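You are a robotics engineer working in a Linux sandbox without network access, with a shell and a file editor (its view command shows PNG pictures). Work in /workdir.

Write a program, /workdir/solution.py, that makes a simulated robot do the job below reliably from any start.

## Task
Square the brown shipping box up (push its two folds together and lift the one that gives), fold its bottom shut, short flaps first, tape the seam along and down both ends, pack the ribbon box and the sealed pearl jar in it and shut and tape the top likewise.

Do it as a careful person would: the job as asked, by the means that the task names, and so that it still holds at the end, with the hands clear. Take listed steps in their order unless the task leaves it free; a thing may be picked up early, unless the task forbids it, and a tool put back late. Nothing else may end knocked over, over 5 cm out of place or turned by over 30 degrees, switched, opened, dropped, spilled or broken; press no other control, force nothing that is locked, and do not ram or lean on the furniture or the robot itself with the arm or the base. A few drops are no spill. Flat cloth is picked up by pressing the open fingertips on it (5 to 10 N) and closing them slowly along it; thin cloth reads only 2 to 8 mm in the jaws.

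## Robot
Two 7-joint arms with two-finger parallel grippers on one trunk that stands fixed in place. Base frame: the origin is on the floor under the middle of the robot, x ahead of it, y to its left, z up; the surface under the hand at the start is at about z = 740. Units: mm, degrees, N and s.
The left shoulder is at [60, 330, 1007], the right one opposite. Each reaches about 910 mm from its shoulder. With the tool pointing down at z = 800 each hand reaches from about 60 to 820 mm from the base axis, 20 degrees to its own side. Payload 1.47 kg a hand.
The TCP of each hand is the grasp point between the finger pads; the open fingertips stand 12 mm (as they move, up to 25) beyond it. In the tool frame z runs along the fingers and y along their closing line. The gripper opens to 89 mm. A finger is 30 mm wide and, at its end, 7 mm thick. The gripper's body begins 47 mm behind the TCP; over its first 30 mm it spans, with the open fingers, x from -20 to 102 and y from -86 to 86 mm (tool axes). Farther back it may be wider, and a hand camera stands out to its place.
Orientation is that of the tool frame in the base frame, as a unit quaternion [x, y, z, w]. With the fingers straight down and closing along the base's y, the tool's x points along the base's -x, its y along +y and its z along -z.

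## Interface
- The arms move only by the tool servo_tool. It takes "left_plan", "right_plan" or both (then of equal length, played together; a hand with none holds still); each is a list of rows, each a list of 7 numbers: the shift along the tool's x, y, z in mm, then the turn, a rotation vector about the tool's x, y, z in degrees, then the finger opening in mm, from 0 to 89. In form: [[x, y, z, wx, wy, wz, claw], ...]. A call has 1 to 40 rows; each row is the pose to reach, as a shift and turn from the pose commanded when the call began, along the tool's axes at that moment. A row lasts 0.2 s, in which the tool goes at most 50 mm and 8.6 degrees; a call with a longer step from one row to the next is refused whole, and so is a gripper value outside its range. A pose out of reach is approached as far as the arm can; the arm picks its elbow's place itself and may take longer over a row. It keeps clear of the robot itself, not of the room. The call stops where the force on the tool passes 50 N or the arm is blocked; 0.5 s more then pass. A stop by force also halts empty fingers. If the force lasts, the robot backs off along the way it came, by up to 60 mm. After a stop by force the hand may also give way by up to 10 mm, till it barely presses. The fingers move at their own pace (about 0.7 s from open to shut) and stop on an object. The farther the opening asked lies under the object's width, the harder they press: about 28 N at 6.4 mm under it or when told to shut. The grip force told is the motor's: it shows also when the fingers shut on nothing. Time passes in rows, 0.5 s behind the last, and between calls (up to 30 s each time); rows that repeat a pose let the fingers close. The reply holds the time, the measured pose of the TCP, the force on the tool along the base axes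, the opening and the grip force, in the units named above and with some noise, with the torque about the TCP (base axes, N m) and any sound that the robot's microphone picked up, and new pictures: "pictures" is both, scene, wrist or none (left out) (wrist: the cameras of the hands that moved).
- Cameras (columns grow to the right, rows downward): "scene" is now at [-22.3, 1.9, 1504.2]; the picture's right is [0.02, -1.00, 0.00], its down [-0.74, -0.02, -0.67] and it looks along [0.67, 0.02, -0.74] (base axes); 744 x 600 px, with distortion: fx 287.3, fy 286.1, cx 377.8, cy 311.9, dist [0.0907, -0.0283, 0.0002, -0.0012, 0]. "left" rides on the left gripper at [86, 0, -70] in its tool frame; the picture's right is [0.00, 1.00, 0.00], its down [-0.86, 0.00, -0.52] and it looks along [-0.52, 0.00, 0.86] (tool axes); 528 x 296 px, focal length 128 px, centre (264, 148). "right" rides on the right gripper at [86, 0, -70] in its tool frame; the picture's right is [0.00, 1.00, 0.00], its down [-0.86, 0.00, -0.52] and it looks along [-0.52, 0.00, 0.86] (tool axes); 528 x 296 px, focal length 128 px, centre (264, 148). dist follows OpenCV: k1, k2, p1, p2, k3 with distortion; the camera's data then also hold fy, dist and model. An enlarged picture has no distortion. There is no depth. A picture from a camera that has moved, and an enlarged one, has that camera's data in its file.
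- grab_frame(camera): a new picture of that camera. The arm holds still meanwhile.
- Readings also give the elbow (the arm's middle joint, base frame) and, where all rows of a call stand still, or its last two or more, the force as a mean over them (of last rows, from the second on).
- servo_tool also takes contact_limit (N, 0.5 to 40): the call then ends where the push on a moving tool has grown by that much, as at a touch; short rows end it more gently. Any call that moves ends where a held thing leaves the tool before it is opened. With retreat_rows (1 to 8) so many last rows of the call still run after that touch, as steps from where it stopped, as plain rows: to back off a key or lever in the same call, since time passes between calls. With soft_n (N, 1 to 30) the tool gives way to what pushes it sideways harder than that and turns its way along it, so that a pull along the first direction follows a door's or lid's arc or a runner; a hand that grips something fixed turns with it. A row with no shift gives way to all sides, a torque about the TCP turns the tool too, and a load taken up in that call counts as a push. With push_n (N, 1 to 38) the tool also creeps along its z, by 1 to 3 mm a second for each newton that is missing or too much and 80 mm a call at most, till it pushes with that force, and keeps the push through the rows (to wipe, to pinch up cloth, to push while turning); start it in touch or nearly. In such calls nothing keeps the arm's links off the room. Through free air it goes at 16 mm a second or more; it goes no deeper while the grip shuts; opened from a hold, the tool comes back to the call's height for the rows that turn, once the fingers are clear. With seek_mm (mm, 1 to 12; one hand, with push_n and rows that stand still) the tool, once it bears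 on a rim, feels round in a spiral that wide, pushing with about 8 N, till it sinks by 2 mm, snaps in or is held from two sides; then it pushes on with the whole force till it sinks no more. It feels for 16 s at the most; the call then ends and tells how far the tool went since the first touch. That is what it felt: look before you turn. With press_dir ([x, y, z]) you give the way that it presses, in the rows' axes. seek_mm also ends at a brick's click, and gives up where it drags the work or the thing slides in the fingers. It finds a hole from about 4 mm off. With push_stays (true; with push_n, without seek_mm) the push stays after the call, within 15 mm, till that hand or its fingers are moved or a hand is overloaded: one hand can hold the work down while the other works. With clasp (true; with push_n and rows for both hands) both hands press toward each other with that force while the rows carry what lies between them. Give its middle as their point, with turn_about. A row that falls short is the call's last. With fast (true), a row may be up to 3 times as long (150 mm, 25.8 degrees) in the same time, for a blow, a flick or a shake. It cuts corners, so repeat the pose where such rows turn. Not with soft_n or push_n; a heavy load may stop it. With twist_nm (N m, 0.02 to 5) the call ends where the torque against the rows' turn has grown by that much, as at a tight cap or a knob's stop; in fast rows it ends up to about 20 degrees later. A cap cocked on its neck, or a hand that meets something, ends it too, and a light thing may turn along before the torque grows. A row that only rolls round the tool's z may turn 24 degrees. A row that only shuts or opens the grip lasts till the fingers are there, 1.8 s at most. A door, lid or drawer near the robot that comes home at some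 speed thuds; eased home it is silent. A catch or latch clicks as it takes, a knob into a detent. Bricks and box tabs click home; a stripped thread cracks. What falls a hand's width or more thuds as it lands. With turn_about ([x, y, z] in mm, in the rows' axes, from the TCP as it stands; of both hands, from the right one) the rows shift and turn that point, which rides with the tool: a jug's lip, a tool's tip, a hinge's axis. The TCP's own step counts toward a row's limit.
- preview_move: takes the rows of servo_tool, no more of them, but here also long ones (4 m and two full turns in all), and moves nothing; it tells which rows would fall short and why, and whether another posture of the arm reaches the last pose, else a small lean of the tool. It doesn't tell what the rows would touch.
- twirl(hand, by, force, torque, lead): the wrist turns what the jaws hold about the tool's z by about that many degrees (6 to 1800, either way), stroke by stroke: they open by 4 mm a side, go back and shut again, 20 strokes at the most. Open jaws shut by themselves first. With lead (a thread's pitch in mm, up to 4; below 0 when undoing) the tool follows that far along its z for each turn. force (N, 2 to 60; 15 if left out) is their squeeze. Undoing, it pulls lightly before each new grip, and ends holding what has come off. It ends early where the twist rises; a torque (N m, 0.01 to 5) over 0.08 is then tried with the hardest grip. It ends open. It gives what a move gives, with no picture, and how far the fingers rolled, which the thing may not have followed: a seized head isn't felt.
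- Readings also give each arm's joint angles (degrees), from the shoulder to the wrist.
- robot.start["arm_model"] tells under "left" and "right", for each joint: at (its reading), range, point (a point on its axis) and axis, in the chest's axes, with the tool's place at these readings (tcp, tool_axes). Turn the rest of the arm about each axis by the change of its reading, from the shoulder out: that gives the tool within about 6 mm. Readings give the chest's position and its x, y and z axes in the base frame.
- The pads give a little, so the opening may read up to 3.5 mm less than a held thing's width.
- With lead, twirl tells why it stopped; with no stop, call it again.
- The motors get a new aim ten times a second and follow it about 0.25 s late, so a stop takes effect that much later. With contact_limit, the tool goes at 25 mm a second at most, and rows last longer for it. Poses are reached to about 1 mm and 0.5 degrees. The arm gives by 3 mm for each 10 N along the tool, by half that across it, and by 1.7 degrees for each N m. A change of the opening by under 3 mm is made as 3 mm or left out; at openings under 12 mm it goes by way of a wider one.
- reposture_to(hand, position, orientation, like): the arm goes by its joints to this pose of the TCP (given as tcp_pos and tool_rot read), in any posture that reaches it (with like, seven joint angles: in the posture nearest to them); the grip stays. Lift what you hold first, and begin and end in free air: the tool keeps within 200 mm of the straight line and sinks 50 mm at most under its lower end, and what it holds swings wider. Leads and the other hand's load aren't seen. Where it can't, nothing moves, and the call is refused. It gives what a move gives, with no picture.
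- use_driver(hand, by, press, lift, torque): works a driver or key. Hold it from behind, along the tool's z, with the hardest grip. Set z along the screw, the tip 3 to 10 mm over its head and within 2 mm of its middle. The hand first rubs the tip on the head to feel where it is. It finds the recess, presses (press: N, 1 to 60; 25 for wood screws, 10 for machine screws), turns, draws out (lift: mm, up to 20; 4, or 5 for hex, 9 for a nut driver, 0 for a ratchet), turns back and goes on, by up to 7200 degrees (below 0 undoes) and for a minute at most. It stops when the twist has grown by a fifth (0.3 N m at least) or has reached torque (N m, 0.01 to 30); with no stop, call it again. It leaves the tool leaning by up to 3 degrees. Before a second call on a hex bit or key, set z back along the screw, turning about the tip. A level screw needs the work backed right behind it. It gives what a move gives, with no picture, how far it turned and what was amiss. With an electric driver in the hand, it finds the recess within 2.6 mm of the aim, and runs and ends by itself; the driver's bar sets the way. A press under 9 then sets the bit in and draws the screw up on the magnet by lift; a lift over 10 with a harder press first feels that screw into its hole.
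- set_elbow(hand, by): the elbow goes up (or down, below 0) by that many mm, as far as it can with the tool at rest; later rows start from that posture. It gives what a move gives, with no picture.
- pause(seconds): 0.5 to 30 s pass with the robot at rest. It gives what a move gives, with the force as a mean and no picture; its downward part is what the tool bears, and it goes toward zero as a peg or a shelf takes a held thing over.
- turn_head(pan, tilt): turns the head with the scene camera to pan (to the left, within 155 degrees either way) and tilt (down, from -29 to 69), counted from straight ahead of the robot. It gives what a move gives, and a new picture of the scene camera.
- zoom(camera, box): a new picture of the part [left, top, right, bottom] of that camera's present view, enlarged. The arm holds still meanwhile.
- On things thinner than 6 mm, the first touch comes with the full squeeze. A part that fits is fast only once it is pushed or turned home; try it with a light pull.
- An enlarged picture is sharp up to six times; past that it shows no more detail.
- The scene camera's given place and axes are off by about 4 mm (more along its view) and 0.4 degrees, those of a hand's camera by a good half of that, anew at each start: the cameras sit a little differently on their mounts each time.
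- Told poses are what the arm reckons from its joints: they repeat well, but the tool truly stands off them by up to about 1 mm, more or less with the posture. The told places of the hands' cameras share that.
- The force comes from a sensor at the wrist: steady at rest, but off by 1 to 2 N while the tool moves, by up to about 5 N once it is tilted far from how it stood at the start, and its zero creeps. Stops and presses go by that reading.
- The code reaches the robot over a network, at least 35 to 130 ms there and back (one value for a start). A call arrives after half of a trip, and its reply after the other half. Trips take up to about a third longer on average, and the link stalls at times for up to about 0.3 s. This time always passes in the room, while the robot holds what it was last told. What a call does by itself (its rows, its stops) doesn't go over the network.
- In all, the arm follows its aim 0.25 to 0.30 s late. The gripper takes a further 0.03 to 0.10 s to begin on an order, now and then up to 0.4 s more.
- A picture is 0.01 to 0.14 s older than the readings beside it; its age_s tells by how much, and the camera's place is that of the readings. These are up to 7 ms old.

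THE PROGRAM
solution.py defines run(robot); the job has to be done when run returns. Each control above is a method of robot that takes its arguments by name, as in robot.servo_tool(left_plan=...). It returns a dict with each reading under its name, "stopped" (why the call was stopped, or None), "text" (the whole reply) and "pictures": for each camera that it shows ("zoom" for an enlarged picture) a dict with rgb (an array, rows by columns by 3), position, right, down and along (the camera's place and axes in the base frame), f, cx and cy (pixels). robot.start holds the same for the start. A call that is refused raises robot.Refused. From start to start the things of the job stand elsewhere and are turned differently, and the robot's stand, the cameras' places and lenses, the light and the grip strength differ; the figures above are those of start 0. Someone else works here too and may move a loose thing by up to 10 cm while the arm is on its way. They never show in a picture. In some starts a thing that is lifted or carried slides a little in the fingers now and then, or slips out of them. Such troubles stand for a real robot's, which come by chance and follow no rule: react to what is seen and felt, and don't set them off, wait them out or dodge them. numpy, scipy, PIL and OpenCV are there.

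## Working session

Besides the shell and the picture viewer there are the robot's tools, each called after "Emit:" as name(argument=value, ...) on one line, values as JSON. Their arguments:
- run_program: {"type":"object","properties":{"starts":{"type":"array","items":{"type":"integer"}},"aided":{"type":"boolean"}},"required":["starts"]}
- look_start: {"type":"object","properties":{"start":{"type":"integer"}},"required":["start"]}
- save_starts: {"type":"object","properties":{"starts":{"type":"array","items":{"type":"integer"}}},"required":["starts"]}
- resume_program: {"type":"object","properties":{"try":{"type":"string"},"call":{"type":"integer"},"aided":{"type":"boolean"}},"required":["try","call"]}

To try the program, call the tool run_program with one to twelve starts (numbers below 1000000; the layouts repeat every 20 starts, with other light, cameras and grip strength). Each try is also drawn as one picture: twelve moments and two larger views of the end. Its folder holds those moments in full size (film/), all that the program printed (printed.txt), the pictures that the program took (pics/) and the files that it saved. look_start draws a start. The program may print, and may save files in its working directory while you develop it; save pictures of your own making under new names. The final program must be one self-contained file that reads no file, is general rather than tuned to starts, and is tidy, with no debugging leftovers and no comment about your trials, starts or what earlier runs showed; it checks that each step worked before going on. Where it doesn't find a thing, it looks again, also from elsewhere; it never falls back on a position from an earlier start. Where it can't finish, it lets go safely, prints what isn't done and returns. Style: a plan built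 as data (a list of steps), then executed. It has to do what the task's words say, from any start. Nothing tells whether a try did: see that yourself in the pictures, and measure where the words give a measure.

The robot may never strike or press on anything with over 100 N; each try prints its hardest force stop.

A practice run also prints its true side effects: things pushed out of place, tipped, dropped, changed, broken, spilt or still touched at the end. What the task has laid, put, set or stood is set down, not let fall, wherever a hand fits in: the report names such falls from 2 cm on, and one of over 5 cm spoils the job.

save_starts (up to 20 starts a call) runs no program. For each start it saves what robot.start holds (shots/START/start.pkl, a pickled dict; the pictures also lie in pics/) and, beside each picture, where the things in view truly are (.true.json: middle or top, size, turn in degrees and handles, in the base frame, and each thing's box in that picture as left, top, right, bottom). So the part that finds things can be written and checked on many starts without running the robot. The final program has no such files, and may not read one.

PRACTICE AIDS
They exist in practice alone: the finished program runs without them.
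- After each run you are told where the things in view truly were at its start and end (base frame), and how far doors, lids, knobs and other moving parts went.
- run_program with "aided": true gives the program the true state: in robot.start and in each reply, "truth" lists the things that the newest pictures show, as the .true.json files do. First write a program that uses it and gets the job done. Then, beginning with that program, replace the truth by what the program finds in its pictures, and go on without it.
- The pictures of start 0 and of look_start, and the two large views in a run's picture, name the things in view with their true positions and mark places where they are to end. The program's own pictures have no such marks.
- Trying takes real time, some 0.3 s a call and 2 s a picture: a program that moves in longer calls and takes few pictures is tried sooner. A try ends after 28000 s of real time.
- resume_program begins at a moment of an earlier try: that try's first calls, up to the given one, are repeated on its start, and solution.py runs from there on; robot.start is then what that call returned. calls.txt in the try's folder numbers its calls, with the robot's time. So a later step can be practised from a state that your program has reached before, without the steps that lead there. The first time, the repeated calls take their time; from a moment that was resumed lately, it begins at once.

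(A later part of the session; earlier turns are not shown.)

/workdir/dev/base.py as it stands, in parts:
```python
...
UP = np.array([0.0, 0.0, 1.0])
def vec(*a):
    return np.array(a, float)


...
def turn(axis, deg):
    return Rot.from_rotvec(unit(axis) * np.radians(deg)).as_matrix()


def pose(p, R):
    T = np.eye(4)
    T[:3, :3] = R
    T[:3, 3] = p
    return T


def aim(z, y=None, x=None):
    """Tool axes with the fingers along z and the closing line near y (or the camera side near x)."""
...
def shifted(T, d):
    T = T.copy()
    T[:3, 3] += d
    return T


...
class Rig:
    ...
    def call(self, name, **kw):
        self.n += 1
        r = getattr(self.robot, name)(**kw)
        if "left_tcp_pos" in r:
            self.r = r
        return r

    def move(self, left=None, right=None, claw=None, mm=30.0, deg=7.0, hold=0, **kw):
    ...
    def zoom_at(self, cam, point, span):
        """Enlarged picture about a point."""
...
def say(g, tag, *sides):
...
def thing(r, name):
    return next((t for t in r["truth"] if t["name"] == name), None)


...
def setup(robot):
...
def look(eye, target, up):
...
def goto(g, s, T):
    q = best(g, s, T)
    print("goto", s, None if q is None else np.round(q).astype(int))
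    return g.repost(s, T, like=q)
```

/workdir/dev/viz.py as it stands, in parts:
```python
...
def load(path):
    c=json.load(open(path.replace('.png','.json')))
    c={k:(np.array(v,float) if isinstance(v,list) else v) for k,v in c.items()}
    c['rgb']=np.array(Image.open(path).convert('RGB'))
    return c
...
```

```bash
cd /workdir; ls; ls dev runs; cat dev/base.py
```

```text
__pycache__
dev
pics
runs
shots
solution.py
start0
tools_ls.py
dev:
base.py
e1.py
e2.py
e3.py
e4.py
e5.py
e6.py
e7.py
e8.py
e9.py
kin.py
mk.sh
mont.py
off.py
viz.py

runs:
002_start0
003_start0
004_start0
005_start0
006_start0
007_start0
008_start0
009_start0
010_start0
011_start0
import json
import numpy as np
import cv2
from scipy.spatial.transform import Rotation as Rot

SIDES = ("left", "right")
UP = np.array([0.0, 0.0, 1.0])


def vec(*a):
    return np.array(a, float)


def unit(v):
    v = np.asarray(v, float)
    return v / np.linalg.norm(v)


def turn(axis, deg):
    return Rot.from_rotvec(unit(axis) * np.radians(deg)).as_matrix()


def pose(p, R):
    T = np.eye(4)
    T[:3, :3] = R
    T[:3, 3] = p
    return T


def aim(z, y=None, x=None):
    """Tool axes with the fingers along z and the closing line near y (or the camera side near x)."""
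    z = unit(z)
    if y is None:
        y = np.cross(z, x)
    y = unit(np.asarray(y, float) - z * np.dot(y, z))
    return np.column_stack([np.cross(y, z), y, z])


def shifted(T, d):
    T = T.copy()
    T[:3, 3] += d
    return T


def about(point, axis, deg):
    R = turn(axis, deg)
    return pose(np.asarray(point, float) - R @ point, R)


def blend(A, B, s):
    w = Rot.from_matrix(A[:3, :3].T @ B[:3, :3]).as_rotvec()
    return pose(A[:3, 3] + s * (B[:3, 3] - A[:3, 3]), A[:3, :3] @ Rot.from_rotvec(w * s).as_matrix())


def gap(A, B):
    return (np.linalg.norm(A[:3, 3] - B[:3, 3]),
            np.degrees(Rot.from_matrix(A[:3, :3].T @ B[:3, :3]).magnitude()))


class Rig:
    def __init__(self, robot):
        self.robot = robot
        self.r = robot.start
        self.cmd = {s: self.at(s) for s in SIDES}
        self.claw = {s: float(np.clip(self.r[s + "_gripper_width"], 0, 89)) for s in SIDES}
        self.n = 0

    def at(self, s):
        return pose(self.r[s + "_tcp_pos"], Rot.from_quat(self.r[s + "_tool_rot"]).as_matrix())

    def force(self, s):
        return np.array(self.r[s + "_ft_force"], float)

    def joints(self, s):
        return np.array(self.r[s + "_joint angles"], float)

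    def width(self, s):
        return self.r[s + "_gripper_width"]

    def call(self, name, **kw):
        self.n += 1
        r = getattr(self.robot, name)(**kw)
        if "left_tcp_pos" in r:
            self.r = r
        return r

    def move(self, left=None, right=None, claw=None, mm=30.0, deg=7.0, hold=0, **kw):
        ways = {s: ([w] if isinstance(w, np.ndarray) else list(w)) for s, w in (("left", left), ("right", right)) if w is not None}
        claw = claw or {}
        for s in claw:
            ways.setdefault(s, [self.cmd[s]])
        legs = max(len(w) for w in ways.values())
        rows = {s: [] for s in ways}
        prev = {s: self.cmd[s] for s in ways}
        for i in range(legs):
            nxt = {s: w[min(i, len(w) - 1)] for s, w in ways.items()}
            n = max(max(int(np.ceil(max(g[0] / mm, g[1] / deg) - 1e-6)), 1) for g in (gap(prev[s], nxt[s]) for s in ways))
            for s in ways:
                rows[s] += [blend(prev[s], nxt[s], (k + 1) / n) for k in range(n)]
            prev = nxt
        for s in ways:
            rows[s] += [rows[s][-1]] * hold
            self.claw[s] = float(claw.get(s, self.claw[s]))
        total = len(next(iter(rows.values())))
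        for a in range(0, total, 40):
            plans = {}
            for s in ways:
                inv = np.linalg.inv(self.cmd[s])
                plans[s + "_plan"] = [[*map(float, D[:3, 3]), *map(float, Rot.from_matrix(D[:3, :3]).as_rotvec(degrees=True)), self.claw[s]]
                                      for D in (inv @ T for T in rows[s][a:a + 40])]
            r = self.call("servo_tool", **plans, **kw)
            for s in ways:
                want = rows[s][a:a + 40][-1]
                d, w = gap(want, self.at(s))
                self.cmd[s] = self.at(s) if (r["stopped"] or d > 15 or w > 6 or "push_n" in kw or "soft_n" in kw) else want
            if r["stopped"]:
                break
        return r

    def repost(self, s, T, like=None):
        kw = {} if like is None else {"like": [float(v) for v in like]}
        r = self.call("reposture_to", hand=s, position=[float(v) for v in T[:3, 3]],
                      orientation=[float(v) for v in Rot.from_matrix(T[:3, :3]).as_quat()], **kw)
        self.cmd[s] = self.at(s)
        return r

    def zoom_at(self, cam, point, span):
        """Enlarged picture about a point."""
        if cam == "scene":
            c = self.scene
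            w, h = 744, 600
        else:
            T = self.at(cam)
            R = T[:3, :3]
            c = dict(position=T[:3, 3] + R @ vec(86, 0, -70), right=R @ vec(0, 1, 0), down=R @ vec(-.855, 0, -.518), along=R @ vec(-.518, 0, .855), f=128, cx=264, cy=148)
            w, h = 528, 296
        d = np.asarray(point, float) - c["position"]
        z = d @ c["along"]
        u, v = c["cx"] + c["f"] * (d @ c["right"]) / z, c["cy"] + c["f"] * (d @ c["down"]) / z
        hh = min(span / 2 * c["f"] / z, h / 2 - 1)
        hw = min(hh * w / h, w / 2 - 1)
        u, v = np.clip(u, hw, w - hw), np.clip(v, hh, h - hh)
        return self.call("zoom", camera=cam, box=[int(u - hw), int(v - hh), int(u + hw), int(v + hh)])["pictures"]["zoom"]


def say(g, tag, *sides):
    r = g.r
    o = f"[{g.n}] {tag} t={r['t']} stop={r['stopped'] and r['stopped'][:70]}"
    for s in sides or SIDES:
        o += f"\n    {s} p={r[s+'_tcp_pos']} dcmd={np.round(g.at(s)[:3,3]-g.cmd[s][:3,3],1)} F={r[s+'_ft_force']} M={r[s+'_wrist_torque']} w={r[s+'_gripper_width']} gf={r[s+'_grasp_force']} q={np.round(r[s+'_joint angles']).astype(int)}"
    extra = [l[:150] for l in r["text"].split("\n") if not l.startswith(("t:", "left_", "right_", "chest", "head pan", "stopped")) and "joints allow" not in l]
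    print(o, *extra, sep="\n    ")


def boxtruth(r):
    for t in r.get("truth") or []:
        if "shipping" in t["name"] or "tape" in t["name"]:
            print("    ", t["name"].replace("brown shipping box", "B"), t.get("centre", t.get("top")), *[f"{k}={t[k]}" for k in ("now", "yaw", "tilt", "size", "handles") if k in t and not (k=="handles" and "flap" in t["name"])])


def go(g, s, T, seed):
    q = g.arms[s].solve(T, seed, 100)
    print("go", s, None if q is None else np.round(q).astype(int))
    return g.repost(s, T, like=q)


def angles(r):
    o = {}
    for t in r.get("truth") or []:
        if "shipping" in t["name"] and "now" in t:
            o["".join(w[0] for w in t["name"].split()[3:])] = t["now"]
        if t["name"].endswith("inside"):
            o["in"] = (t["top"], t["yaw"])
    print("    truth", o)


def thing(r, name):
    return next((t for t in r["truth"] if t["name"] == name), None)


def tipped(R, point, local):
    return pose(np.asarray(point, float) - R @ np.asarray(local, float), R)


def setup(robot):
    g = Rig(robot)
    g.scene = robot.start["pictures"].get("scene")
    if "arm_model" in robot.start:
        g.arms = {s: Arm(robot.start, s) for s in SIDES}
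    else:
        import pickle
        g.arms = {s: Arm(pickle.load(open("/workdir/shots/0/start.pkl", "rb")), s) for s in SIDES}
    return g


def peek(g, point, span=450):
    r = g.call("grab_frame", camera="scene")
    g.scene = r["pictures"]["scene"]
    angles(r)
    g.zoom_at("scene", point, span)
    return r


def look(eye, target, up):
    along = unit(np.array(target, float) - eye)
    right = unit(np.cross(along, up))
    C = np.column_stack([right, np.cross(along, right), along])
    Ct = np.column_stack([vec(0,1,0), unit([-.855,0,-.518]), unit([-.518,0,.855])])
    R = C @ Ct.T
    return pose(np.array(eye,float) - R @ vec(86,0,-70), R)


def best(g, s, T, seeds=12):
    rng = np.random.default_rng(0); arm = g.arms[s]; out = []
    for k in range(seeds):
        q = arm.solve(T, vec(20, 0, 0, 120, 0, 60, 0) + rng.normal(size=7) * vec(40, 20, 40, 20, 60, 30, 90) * (k > 0), 80)
        if q is not None:
            out.append((min(arm.margin(q), 30) - .05 * np.abs(q - vec(20, 0, 0, 120, 0, 60, 0)).sum(), k, q))
    return max(out)[2] if out else None


def goto(g, s, T):
    q = best(g, s, T)
    print("goto", s, None if q is None else np.round(q).astype(int))
    return g.repost(s, T, like=q)
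```

```bash
cd /workdir; cat dev/kin.py; cat dev/e9.py; cat dev/off.py; cat dev/mk.sh; cat dev/viz.py; cat dev/mont.py
```

```text
class Arm:
    """Kinematics of one arm, in the base frame."""

    def __init__(self, start, side):
        m = start["arm_model"][side]
        axes = np.array(start["chest axes"], float).T
        origin = np.array(start["chest position"], float)
        self.at = np.array(m["at"], float)
        self.lo, self.hi = np.array(m["range"], float).T
        self.point = np.array(m["point"], float) @ axes.T + origin
        self.axis = np.array([unit(axes @ a) for a in m["axis"]])
        self.tool = pose(axes @ m["tcp"] + origin, axes @ Rot.from_matrix(np.array(m["tool_axes"], float).T).as_matrix())
        self.skew = np.array([np.cross(np.eye(3), a) for a in self.axis])

    def chain(self, q):
        """The tool's pose, and each joint's point and axis."""
        a = np.radians(q - self.at)[:, None, None]
        turns = np.eye(3) + np.sin(a) * self.skew + (1 - np.cos(a)) * self.skew @ self.skew
        R, t = np.eye(3), np.zeros(3)
        points, axes = np.empty((7, 3)), np.empty((7, 3))
        for i in range(7):
            points[i], axes[i] = R @ self.point[i] + t, R @ self.axis[i]
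            R = R @ turns[i]
            t = points[i] - R @ self.point[i]
        return pose(t, R) @ self.tool, points, axes

    def margin(self, q):
        return float(np.minimum(q - self.lo, self.hi - q).min())

    def solve(self, T, q, steps=40):
        """Joint angles near q that reach T, or None."""
        q = np.array(q, float)
        for _ in range(steps):
            F, points, axes = self.chain(q)
            err = np.r_[(T[:3, 3] - F[:3, 3]) / 300, Rot.from_matrix(T[:3, :3] @ F[:3, :3].T).as_rotvec()]
            if np.abs(err).max() < 2e-3:
                return q
            J = np.vstack([np.cross(axes, F[:3, 3] - points).T / 300, axes.T])
            dq = np.degrees(J.T @ np.linalg.solve(J @ J.T + 1e-3 * np.eye(6), err))
            q = np.clip(q + dq * min(1, 20 / np.abs(dq).max()), self.lo, self.hi)
        return None

def run(robot):
    g = setup(robot)
    t = thing(robot.start, "brown shipping box inside")
    a = np.radians(t["yaw"]); u = vec(np.cos(a), np.sin(a), 0); v = np.cross(UP, u)
    O = vec(*t["top"][:2], 740) + 55 * v
    A, B = O - 100 * u, O + 100 * u
    C = B + 140 * u
    def finger(d, tilt, p):
        R = aim(-UP * np.cos(np.radians(tilt)) + d * np.sin(np.radians(tilt)), x=v)
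        return tipped(R, p, (0, np.sign(R[:, 1] @ d) * 6, 24.4))
    def edge(s, d):
        T = g.at(s); return (T @ vec(0, np.sign(T[:3, 1] @ d) * 6, 24.4, 1))[:3]
    def rep(tag, r):
        ang = [t["now"] if "back" not in t["name"] else 180 - t["now"] for t in r["truth"] if "wall" in t["name"]][:1]
        pl, pr = edge("left", u) - B, edge("right", -u) - B
        print(g.n, tag, "FL", np.round([g.force("left") @ u, g.force("left")[2]], 1), "FR", np.round([g.force("right") @ u, g.force("right")[2]], 1),
              np.round([pl @ u, pl[2], pr @ u, pr[2]], 1), ang, r["stopped"])
        return ang[0]
    L = lambda d, h: finger(u, 15, A + d * u + h * UP)
    Rt = lambda d, h: finger(-u, 30, C - d * u + h * UP)
    goto(g, "left", L(-15, 140)); goto(g, "right", Rt(-15, 140))
    g.move(left=L(-15, 14), right=Rt(-15, 16), claw={"left": 0, "right": 0}, hold=2)
    g.call("grab_frame", camera="scene")
    rep("t", g.move(left=L(-15, -5), mm=1, contact_limit=2)); rep("t", g.move(right=Rt(-15, -5), mm=1, contact_limit=2))
    zl, zr = edge("left", u)[2] - 740 + .3, edge("right", -u)[2] - 740 + 3
    g.move(left=L(-15, zl), right=Rt(-15, zr), mm=2)
    def step(dl, dr, h):
        return rep((dl, dr, h), g.move(left=L(dl, zl), right=Rt(dr, zr + h), mm=2, hold=2))
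    step(-3, -3, 0); step(3, 3, 1); step(4, 7, 20)
    for k in range(1, 8):
        if step(4 + 1.5 * k, 7 + 3 * k, 20 + 2 * k) > 6: break
    def both(th, psi, tl, tr):
        a = B + 200 * (-u * np.cos(np.radians(psi)) + UP * np.sin(np.radians(psi))) + 3.5 * UP
        c = B + 140 * (u * np.cos(np.radians(th - psi)) + UP * np.sin(np.radians(th - psi))) + 4 * UP
        return finger(u, tl, a), finger(-u, tr, c)
    def level(th): return np.degrees(np.arctan2(140 * np.sin(np.radians(th)), 200 + 140 * np.cos(np.radians(th))))
    def path(keys, **kw):
        P = [both(*k) for k in keys]
        return g.move(left=[p[0] for p in P], right=[p[1] for p in P], mm=10, hold=2, **kw)
    rep("35", path([(35, 2, 15, 30)]))
    key = lambda th: (th, level(th) * min(1, (th - 30) / 40), 15 + 40 * np.clip((th - 40) / 60, 0, 1), 30 + 25 * np.clip((th - 40) / 60, 0, 1))
    prev = 35
    for th in (50, 70, 90, 100, 110, 120, 130, 138):
        r = path([key(x) for x in np.linspace(prev, th, 5)[1:]]); prev = th
        rep(th, r)
        if np.linalg.norm(g.force("right")) > 15: break
        if th in (90,): peek(g, O + 100 * UP)
    peek(g, O + 100 * UP)
    for th in (125, 115, 105):
        rep(th, path([key(th)]))
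    rep("down", path([(105, p, 55 - (level(105) - p) * .3, 55) for p in np.linspace(level(105), 5, 8)]))
    peek(g, O + 100 * UP)
    rep("free", g.move(right=shifted(g.cmd["right"], 60 * u + 10 * UP), mm=6, hold=3))
    peek(g, O + 100 * UP)
import pickle,numpy as np
np.set_printoptions(precision=1,suppress=True,linewidth=160)
exec(open('/workdir/dev/base.py').read()); exec(open('/workdir/dev/kin.py').read())
S0=pickle.load(open('/workdir/shots/0/start.pkl','rb'))
ARM={s:Arm(S0,s) for s in SIDES}
def follow(s, Ts, q, verbose=False):
    """min-norm following with mild limit avoidance; returns joint path or None"""
    arm=ARM[s]; out=[]; prev=Ts[0]
    for T in Ts:
        d,w=gap(prev,T); n=max(1,int(max(d/30,w/8)))
        for k in range(n):
            P=blend(prev,T,(k+1)/n)
            mid=(arm.lo+arm.hi)/2; half=(arm.hi-arm.lo)/2
            q=arm.solve(P,q-4*((q-mid)/half)**5,60)
            if q is None: return None
        prev=T; out.append(q)
    return np.array(out)
def plan(s,Ts,seeds=16):
    rng=np.random.default_rng(0); arm=ARM[s]; res=[]
    for k in range(seeds):
        q=arm.solve(Ts[0],vec(20,0,0,120,0,60,0)+rng.normal(size=7)*vec(40,20,40,20,70,30,110)*(k>0),80)
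        if q is None: continue
        P=follow(s,Ts,q)
        if P is not None: res.append((min(arm.margin(x) for x in P),k,P))
    res.sort(key=lambda r:-r[0]); return res
#!/bin/bash
# usage: mk.sh file1 file2 ...  -> concatenates into solution.py
cd /workdir/dev; cat "$@" > /workdir/solution.py; python3 -m py_compile /workdir/solution.py && echo ok
import json, numpy as np, cv2
from PIL import Image
def load(path):
    c=json.load(open(path.replace('.png','.json')))
    c={k:(np.array(v,float) if isinstance(v,list) else v) for k,v in c.items()}
    c['rgb']=np.array(Image.open(path).convert('RGB'))
    return c
def proj(c,P):
    d=np.asarray(P,float)-c['position']
    z=d@c['along']; x=d@c['right']/z; y=d@c['down']/z
    if 'dist' in c:
        k1,k2,p1,p2,k3=c['dist'][:5]; r=x*x+y*y; g=1+k1*r+k2*r*r+k3*r**3
        x,y=x*g+2*p1*x*y+p2*(r+2*x*x), y*g+p1*(r+2*y*y)+2*p2*x*y
    return np.stack([c['cx']+c['f']*x, c['cy']+c.get('fy',c['f'])*y],-1)
def ray(c,u,v):
    x=(u-c['cx'])/c['f']; y=(v-c['cy'])/c.get('fy',c['f'])
    return c['along']+x*c['right']+y*c['down']
def hit(c,u,v,z):
    d=ray(c,u,v); return c['position']+d*(z-c['position'][2])/d[2]
def tri(obs):
    A=np.zeros((3,3));b=np.zeros(3)
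    for c,u,v in obs:
        d=ray(c,u,v); d/=np.linalg.norm(d); M=np.eye(3)-np.outer(d,d); A+=M; b+=M@c['position']
    return np.linalg.solve(A,b)
def ortho(c,o,ex,ey,xr,yr,s,grid=10):
    X,Y=np.meshgrid(np.arange(xr[0],xr[1],1/s),np.arange(yr[1],yr[0],-1/s))
    uv=proj(c,np.asarray(o,float)+X[...,None]*np.asarray(ex,float)+Y[...,None]*np.asarray(ey,float)).astype(np.float32)
    im=cv2.remap(c['rgb'],uv[...,0],uv[...,1],cv2.INTER_CUBIC)
    if grid:
        ov=im.copy()
        for x in range(int(np.ceil(xr[0]/grid))*grid,int(xr[1]),grid):
            u=int((x-xr[0])*s); cv2.line(ov,(u,0),(u,im.shape[0]),(0,255,255),1)
        for y in range(int(np.ceil(yr[0]/grid))*grid,int(yr[1]),grid):
            v=int((yr[1]-y)*s); cv2.line(ov,(0,v),(im.shape[1],v),(0,255,255),1)
        im=cv2.addWeighted(im,.8,ov,.2,0)
        for x in range(int(np.ceil(xr[0]/grid/2))*grid*2,int(xr[1]),grid*2): cv2.putText(im,str(x),(int((x-xr[0])*s)-10,10),0,.33,(255,255,0),1)
        for y in range(int(np.ceil(yr[0]/grid/2))*grid*2,int(yr[1]),grid*2): cv2.putText(im,str(y),(0,int((yr[1]-y)*s)+3),0,.33,(255,255,0),1)
    return im
import sys
from PIL import Image, ImageDraw
# usage: mont.py out cols [scale] files...
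out,cols=sys.argv[1],int(sys.argv[2]); fs=sys.argv[3:]; sc=1.0
try: sc=float(fs[0]); fs=fs[1:]
except ValueError: pass
ims=[Image.open(f).convert('RGB') for f in fs]
ims=[i.resize((int(i.width*sc),int(i.height*sc)),Image.LANCZOS) for i in ims]
w=max(i.width for i in ims)
rows=[ims[k:k+cols] for k in range(0,len(ims),cols)]
W=Image.new('RGB',(w*cols,sum(max(i.height for i in r) for r in rows)))
y=0;n=0
for r in rows:
    for j,i in enumerate(r):
        ImageDraw.Draw(i).text((3,3),fs[n].split('/')[-1],fill=(255,255,0)); n+=1
        W.paste(i,(j*w,y))
    y+=max(i.height for i in r)
W.save(out)
```

View /workdir/start0/pics/000_scene.png

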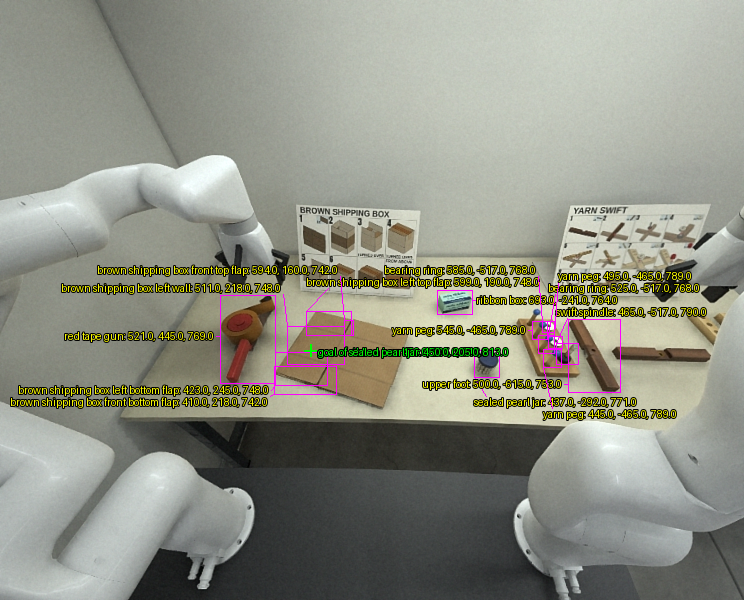

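```bash
cd /workdir; ls runs/011_start0 runs/011_start0/pics runs/011_start0/film; cat runs/011_start0/calls.txt | cut -c1-150 | head -60; cat shots/0/pics/*scene.true.json | python3 -c "
import json,sys
d=json.load(sys.stdin)
for t in (d if isinstance(d,list) else d['things']): print(t)
"
```

```text
runs/011_start0:
calls.txt
film
film.png
pics
printed.txt
solution.py

runs/011_start0/film:
00_0s.png
01_6s.png
02_8s.png
03_23s.png
04_29s.png
05_35s.png
06_37s.png
07_42s.png
08_46s.png
09_54s.png
10_58s.png
11_58s.png

runs/011_start0/pics:
000_left.json
000_left.png
000_right.json
000_right.png
000_scene.json
000_scene.png
005_scene.json
005_scene.png
024_scene.json
024_scene.png
025_zoom.json
025_zoom.png
032_scene.json
032_scene.png
033_zoom.json
033_zoom.png
039_scene.json
039_scene.png
040_zoom.json
040_zoom.png
042_scene.json
042_scene.png
043_zoom.json
043_zoom.png
1 3.1 s reposture_to
2 6.5 s reposture_to
3 8.4 s servo_tool
4 8.5 s grab_frame
5 12.0 s servo_tool
6 15.2 s servo_tool
7 16.1 s servo_tool
8 18.3 s servo_tool
9 20.1 s servo_tool
10 23.0 s servo_tool
11 24.4 s servo_tool
12 25.8 s servo_tool
13 27.1 s servo_tool
14 28.5 s servo_tool
15 30.5 s servo_tool
16 32.3 s servo_tool
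17 34.9 s servo_tool
18 36.6 s servo_tool
19 36.7 s grab_frame
20 36.7 s zoom
21 38.5 s servo_tool
22 40.3 s servo_tool
23 42.1 s servo_tool
24 43.9 s servo_tool
25 45.6 s servo_tool
26 45.7 s grab_frame
27 45.7 s zoom
28 47.5 s servo_tool
29 49.1 s servo_tool
30 50.5 s servo_tool
31 54.4 s servo_tool
32 54.5 s grab_frame
33 54.5 s zoom
34 57.9 s servo_tool
35 58.0 s grab_frame
36 58.1 s zoom
{'name': 'ribbon box', 'centre': [693.0, -241.0, 764.0], 'size': [100.0, 48.0, 48.0], 'yaw': -74.0, 'tilt': 0, 'foot_top_z': [740.0, 788.0], 'box': [437, 290, 472, 314]}
{'name': 'brown shipping box inside', 'top': [450.0, 205.0, 813.0], 'size': [188.0, 128.0], 'yaw': -107.0}
{'name': 'sealed pearl jar', 'centre': [437.0, -292.0, 771.0], 'size': [53.0, 53.0, 62.0], 'yaw': 25.0, 'tilt': 0, 'foot_top_z': [740.0, 802.0], 'box': [474, 350, 499, 377]}
{'name': 'red tape gun', 'centre': [521.0, 445.0, 769.0], 'size': [307.0, 125.0, 58.0], 'yaw': 2.0, 'tilt': 0, 'foot_top_z': [740.0, 798.0], 'handles': [[429.0, 424.0, 769.0]], 'box': [220, 295, 275, 383]}
{'name': 'brown shipping box left wall', 'centre': [511.0, 218.0, 748.0], 'moves': 'turns', 'axis': [-0.95, 0.3, 0.0], 'pivot': [490.0, 151.0, 749.0], 'now': 2.0, 'shut_open': [90.0, 0.0], 'box': [287, 326, 344, 364]}
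{'name': 'upper foot', 'centre': [500.0, -615.0, 753.0], 'size': [240.0, 30.0, 26.0], 'yaw': -2.0, 'tilt': 0, 'foot_top_z': [740.0, 766.0], 'box': [568, 319, 620, 392]}
{'name': 'swift spindle', 'centre': [465.0, -517.0, 790.0], 'size': [32.0, 32.0, 88.0], 'yaw': 90.0, 'tilt': 0, 'foot_top_z': [746.0, 834.0], 'box': [556, 343, 578, 364]}
{'name': 'brown shipping box left bottom flap', 'centre': [423.0, 245.0, 748.0], 'handles': [[390.0, 232.0, 749.0]], 'moves': 'turns', 'axis': [-0.3, -0.95, 0.03], 'pivot': [457.0, 235.0, 748.0], 'now': 0.0, 'shut_open': [90.0, 0.0], 'box': [275, 352, 327, 385]}
{'name': 'brown shipping box left top flap', 'centre': [599.0, 190.0, 748.0], 'handles': [[625.0, 182.0, 748.0]], 'moves': 'turns', 'axis': [0.3, 0.95, -0.03], 'pivot': [565.0, 201.0, 748.0], 'now': 0.0, 'shut_open': [90.0, 0.0], 'box': [306, 311, 351, 335]}
{'name': 'bearing ring', 'centre': [525.0, -517.0, 768.0], 'size': [36.0, 36.0, 8.0], 'yaw': 90.0, 'tilt': 0, 'foot_top_z': [764.0, 772.0], 'box': [548, 336, 562, 348]}
{'name': 'yarn peg', 'centre': [445.0, -465.0, 789.0], 'size': [20.0, 20.0, 90.0], 'yaw': 90.0, 'tilt': 0, 'foot_top_z': [744.0, 834.0], 'box': [543, 349, 561, 367]}
{'name': 'yarn peg', 'centre': [495.0, -465.0, 789.0], 'size': [20.0, 20.0, 90.0], 'yaw': 90.0, 'tilt': 0, 'foot_top_z': [744.0, 834.0], 'box': [538, 335, 554, 353]}
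{'name': 'brown shipping box front bottom flap', 'centre': [410.0, 218.0, 742.0], 'handles': [[394.0, 257.0, 742.0]], 'moves': 'turns', 'axis': [0.3, 0.95, 0.0], 'pivot': [444.0, 207.0, 742.0], 'now': 0.0, 'shut_open': [90.0, 0.0], 'box': [274, 366, 336, 394]}
{'name': 'brown shipping box front top flap', 'centre': [594.0, 160.0, 742.0], 'handles': [[620.0, 152.0, 742.0]], 'moves': 'turns', 'axis': [-0.3, -0.95, 0.0], 'pivot': [560.0, 171.0, 742.0], 'now': 0.0, 'shut_open': [90.0, 0.0], 'box': [344, 320, 353, 335]}
{'name': 'yarn peg', 'centre': [545.0, -465.0, 789.0], 'size': [20.0, 20.0, 90.0], 'yaw': 90.0, 'tilt': 0, 'foot_top_z': [744.0, 834.0], 'box': [532, 321, 547, 339]}
{'name': 'bearing ring', 'centre': [585.0, -517.0, 768.0], 'size': [36.0, 36.0, 8.0], 'yaw': 90.0, 'tilt': 0, 'foot_top_z': [764.0, 772.0], 'box': [542, 321, 554, 332]}
```

View /workdir/runs/011_start0/film.png

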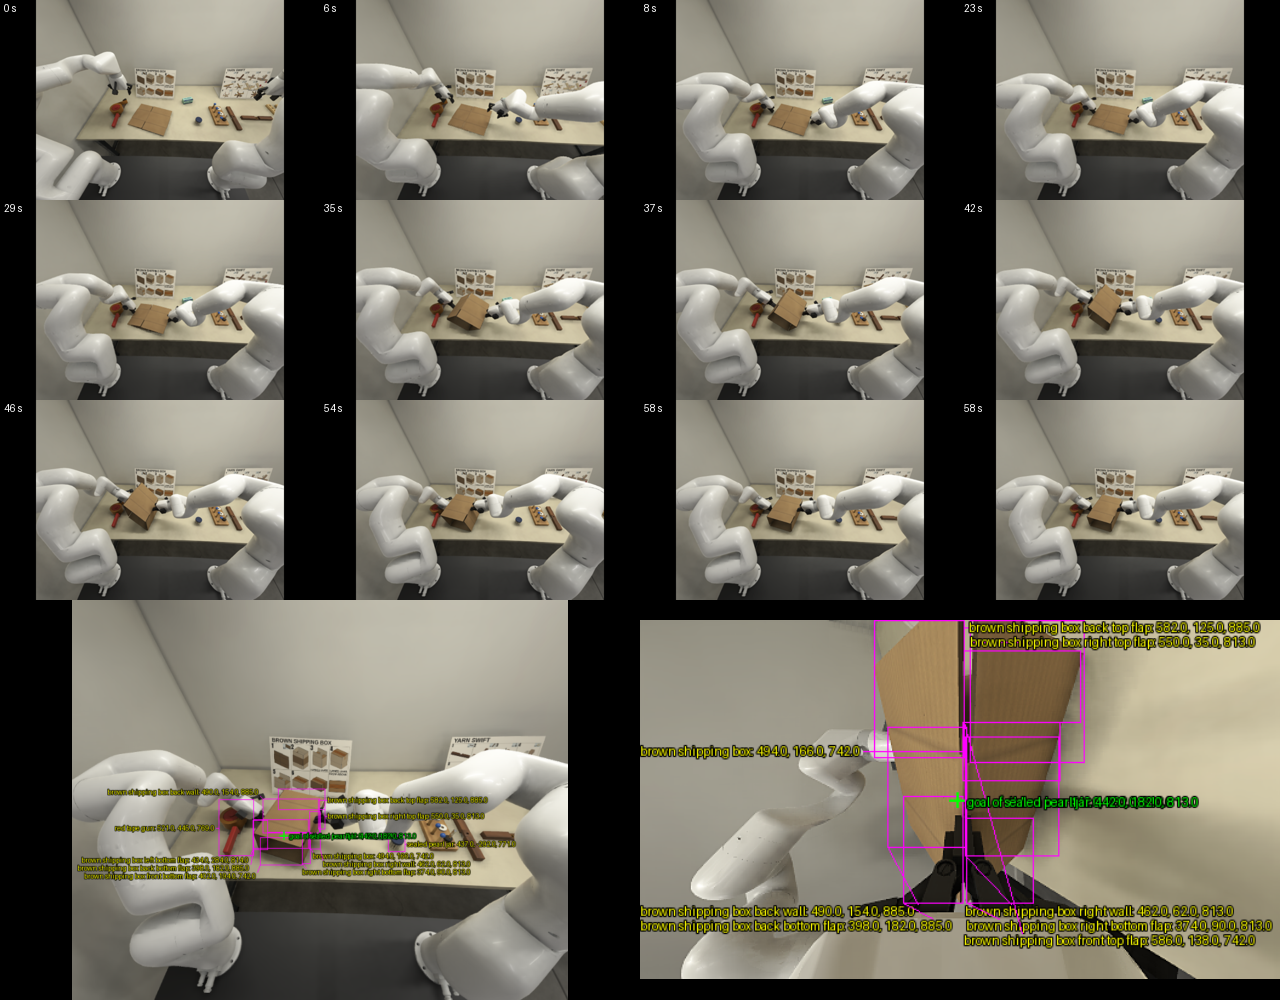

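```bash
cd /workdir; cat runs/011_start0/printed.txt | cut -c1-200; python3 - <<'E'
import pickle
s=pickle.load(open('shots/0/start.pkl','rb'))
m=s['arm_model']['left']
for k,v in m.items(): print(k,v)
E
```

```text
goto left [ -6  10   3 116  16  61 -29]
goto right [ 28  -9   3 146  47  28   9]
5 t FL [0.3 0.3] FR [ 0.6 -0.1] [-215.1    1.9  156.4   16.1] [2.0] stopped in row 15 (left hand): the force on the tool changed by as much as was asked; the commanded pose now lies on the row's line,
6 t FL [0.3 0. ] FR [0.4 0.6] [-215.1    1.9  156.3    5.6] [2.0] stopped in row 13 (right hand): the force on the tool changed by as much as was asked; the commanded pose now lies on the row's line, 
8 (-3, -3, 0) FL [0.1 0.1] FR [0.7 0. ] [-203.1    2.   143.3    8.7] [2.0] None
9 (3, 3, 1) FL [-2.9 -0.4] FR [ 3.5 -0.6] [-199.5    1.9  139.5    8.9] [2.0] None
10 (4, 7, 20) FL [-5.9 -0.8] FR [ 6.2 -0.6] [-200.6    2.5  137.1   26.2] [2.0] None
11 (5.5, 10, 22) FL [-8.7 -1. ] FR [ 9.4 -0.2] [-201.3    2.7  136.1   28.5] [2.0] None
12 (7.0, 13, 24) FL [-11.2  -1.4] FR [11.9  0.2] [-201.9    2.8  134.6   30.1] [2.0] None
13 (8.5, 16, 26) FL [-13.8  -1.6] FR [14.5  0.3] [-202.7    2.9  133.4   31. ] [2.0] None
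14 (10.0, 19, 28) FL [-15.6  -1.6] FR [16.3  0.8] [-202.6    3.   131.6   33. ] [12.0] None
15 35 FL [-6.  -1.7] FR [6.4 0.7] [-204.4   10.3  121.4   78.4] [23.2] None
16 50 FL [-4.3 -1.2] FR [4.6 0.1] [-200.    39.   109.9   93.1] [45.1] None
17 70 FL [-2.7 -0.6] FR [ 3.  -0.4] [-178.9   97.4  105.8   96.9] [67.0] None
18 90 FL [-2.3 -0.7] FR [ 3.2 -0.7] [-164.7  118.3   81.   119.1] [89.5] None
    truth {'in': ([433.0, 150.0, 859.0], -107.0), 'lw': 89.5, 'rw': 89.5, 'bw': 90.5, 'ltf': 0.0, 'lbf': 0.0, 'rtf': -0.0, 'rbf': -0.0, 'btf': 0.0, 'bbf': 0.0, 'ftf': -0.0, 'fbf': 0.1}
21 100 FL [-1.8 -0.6] FR [ 2.6 -0.3] [-158.7  127.1   66.5  127.4] [99.7] None
22 110 FL [-1.9 -0.3] FR [ 2.2 -0.2] [-152.2  134.    50.4  134.9] [110.1] None
23 120 FL [-1.9 -0.2] FR [ 2.4 -0.1] [-147.1  139.9   31.7  140.7] [120.4] None
24 130 FL [-2.  -0.3] FR [ 2.8 -0.4] [-144.2  143.2   11.1  143.7] [130.6] None
25 138 FL [-7.5 -1.1] FR [9.7 2.4] [-148.9  143.2   -4.8  143.8] [135.0] None
    truth {'in': ([429.0, 136.0, 863.0], -107.0), 'lw': 135.0, 'rw': 135.0, 'bw': 45.0, 'ltf': 0.0, 'lbf': 0.0, 'rtf': -0.0, 'rbf': -0.0, 'btf': 0.0, 'bbf': 0.0, 'ftf': -0.0, 'fbf': 0.1}
28 125 FL [-0.9 -0.4] FR [ 1.5 -0.6] [-145.   141.5   22.2  142.4] [126.2] None
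29 115 FL [-1.1 -0.4] FR [ 2.  -0.3] [-149.3  137.6   42.   137.7] [115.1] None
30 105 FL [-0.6 -0.4] FR [ 1.8 -0.4] [-155.3  130.2   58.7  130.9] [105.1] None
31 down FL [-4.1 -0.1] FR [ 4.4 -0.1] [-202.    20.3  -22.3  141.5] [109.6] None
    truth {'in': ([443.0, 182.0, 816.0], -107.0), 'lw': 109.6, 'rw': 109.6, 'ltf': 0.0, 'lbf': 0.0, 'rtf': -0.0, 'rbf': -0.0, 'bw': 70.4, 'btf': 0.1, 'bbf': 0.1, 'ftf': 0.0, 'fbf': 0.0}
34 free FL [ 0.3 -0.1] FR [0.9 0.1] [-199.4   21.    36.3  151.8] [84.7] None
    truth {'in': ([442.0, 182.0, 813.0], -107.0), 'lw': 84.7, 'rw': 84.7, 'ltf': 0.0, 'lbf': 0.0, 'bw': 95.3, 'rtf': -0.0, 'rbf': -0.0, 'btf': 0.1, 'bbf': 0.1, 'ftf': 0.0, 'fbf': 0.0}
at [102.66, -40.73, -80.87, 108.29, -40.62, 82.05, -148.48]
range [[-175.0, 175.0], [-116.0, 118.0], [-175.0, 175.0], [-3.0, 181.0], [-175.0, 175.0], [-95.0, 178.0], [-175.0, 175.0]]
point [[60.0, 330.0, 0.0], [60.0, 330.0, 0.0], [101.9, 516.5, 222.0], [151.1, 499.0, 227.5], [473.7, 360.7, 238.0], [473.7, 360.7, 238.0], [538.5, 321.2, 140.9]]
axis [[0.0, 0.0, -1.0], [0.9757, -0.2192, 0.0], [-0.143, -0.6366, -0.7578], [0.3189, 0.6952, -0.6442], [-0.8447, 0.5167, 0.1395], [0.5219, 0.853, 0.0006], [0.0008, -0.0012, 1.0]]
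slides [False, False, False, False, False, False, False]
tcp [538.4, 321.4, -8.9]
tool_axes [[-1.0, -0.001, 0.0008], [-0.001, 1.0, 0.0012], [-0.0008, 0.0012, -1.0]]
```

```bash
cd /workdir/dev; cat > e10.py <<'E'

def gunframe(r):
    t = thing(r, "red tape gun")
    R = turn(UP, t["yaw"])
    return pose(vec(*t["centre"][:2], 769) + R @ vec(142, -50.5, 0), R)


def gunpose(p, s, gamma):
    """roller at p, travel s, handle leaning gamma toward s"""
    R = np.column_stack([-UP, -s, np.cross(-UP, -s)])
    return pose(p, turn(np.cross(UP, s), gamma) @ R)


def gripon(phi, xg=-188):
    c, s = np.cos(np.radians(phi)), np.sin(np.radians(phi))
    return pose(vec(xg, 31.5, 1), aim(vec(s, 0, -c), x=vec(c, 0, s)))


def run(robot):
    g = setup(robot)
    G = gunframe(robot.start)
    H = gripon(40)
    T = G @ H
    goto(g, "left", shifted(T, -110 * T[:3, 2]))
    g.move(left=T, claw={"left": 60}, mm=15, hold=1); say(g, "at", "left")
    g.move(claw={"left": 0}, hold=3); say(g, "grip", "left")
    g.move(left=shifted(T, 150 * UP), mm=10, hold=3); say(g, "lift", "left")
    r = g.call("grab_frame", camera="left"); print(thing(r, "red tape gun"))
    s = vec(1, 0, 0)
    P = lambda x, h, gam: gunpose(vec(x, 400, 752 + h), s, gam) @ H
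    goto(g, "left", P(360, 90, 25)); say(g, "over", "left")
    goto(g, "right", look(vec(450, 120, 830), vec(450, 400, 770), UP))
    g.call("pause", seconds=1); say(g, "over", "left")
    g.zoom_at("right", vec(360, 400, 850), 200)
    g.move(left=P(360, 20, 25), mm=10, hold=2)
    g.move(left=P(360, -15, 25), mm=2, contact_limit=5); say(g, "touch", "left")
    h = (g.cmd["left"] @ np.linalg.inv(H))[2, 3] - 752
    print("h", h)
    g.move(left=P(360, h, 25), hold=3); say(g, "rest", "left")
    g.zoom_at("right", vec(360, 400, 760), 150)
    for x in (370, 385, 410, 450, 500):
        g.move(left=P(x, h, 25), mm=5, hold=2); say(g, x, "left")
    g.zoom_at("right", vec(430, 400, 760), 200)
    r = g.call("grab_frame", camera="scene"); g.scene = r["pictures"]["scene"]
    g.zoom_at("scene", vec(430, 400, 760), 300)
    for t in r["truth"]:
        if "tape" in t["name"]: print(t)
E
./mk.sh base.py kin.py e10.py
```

```text
ok
```

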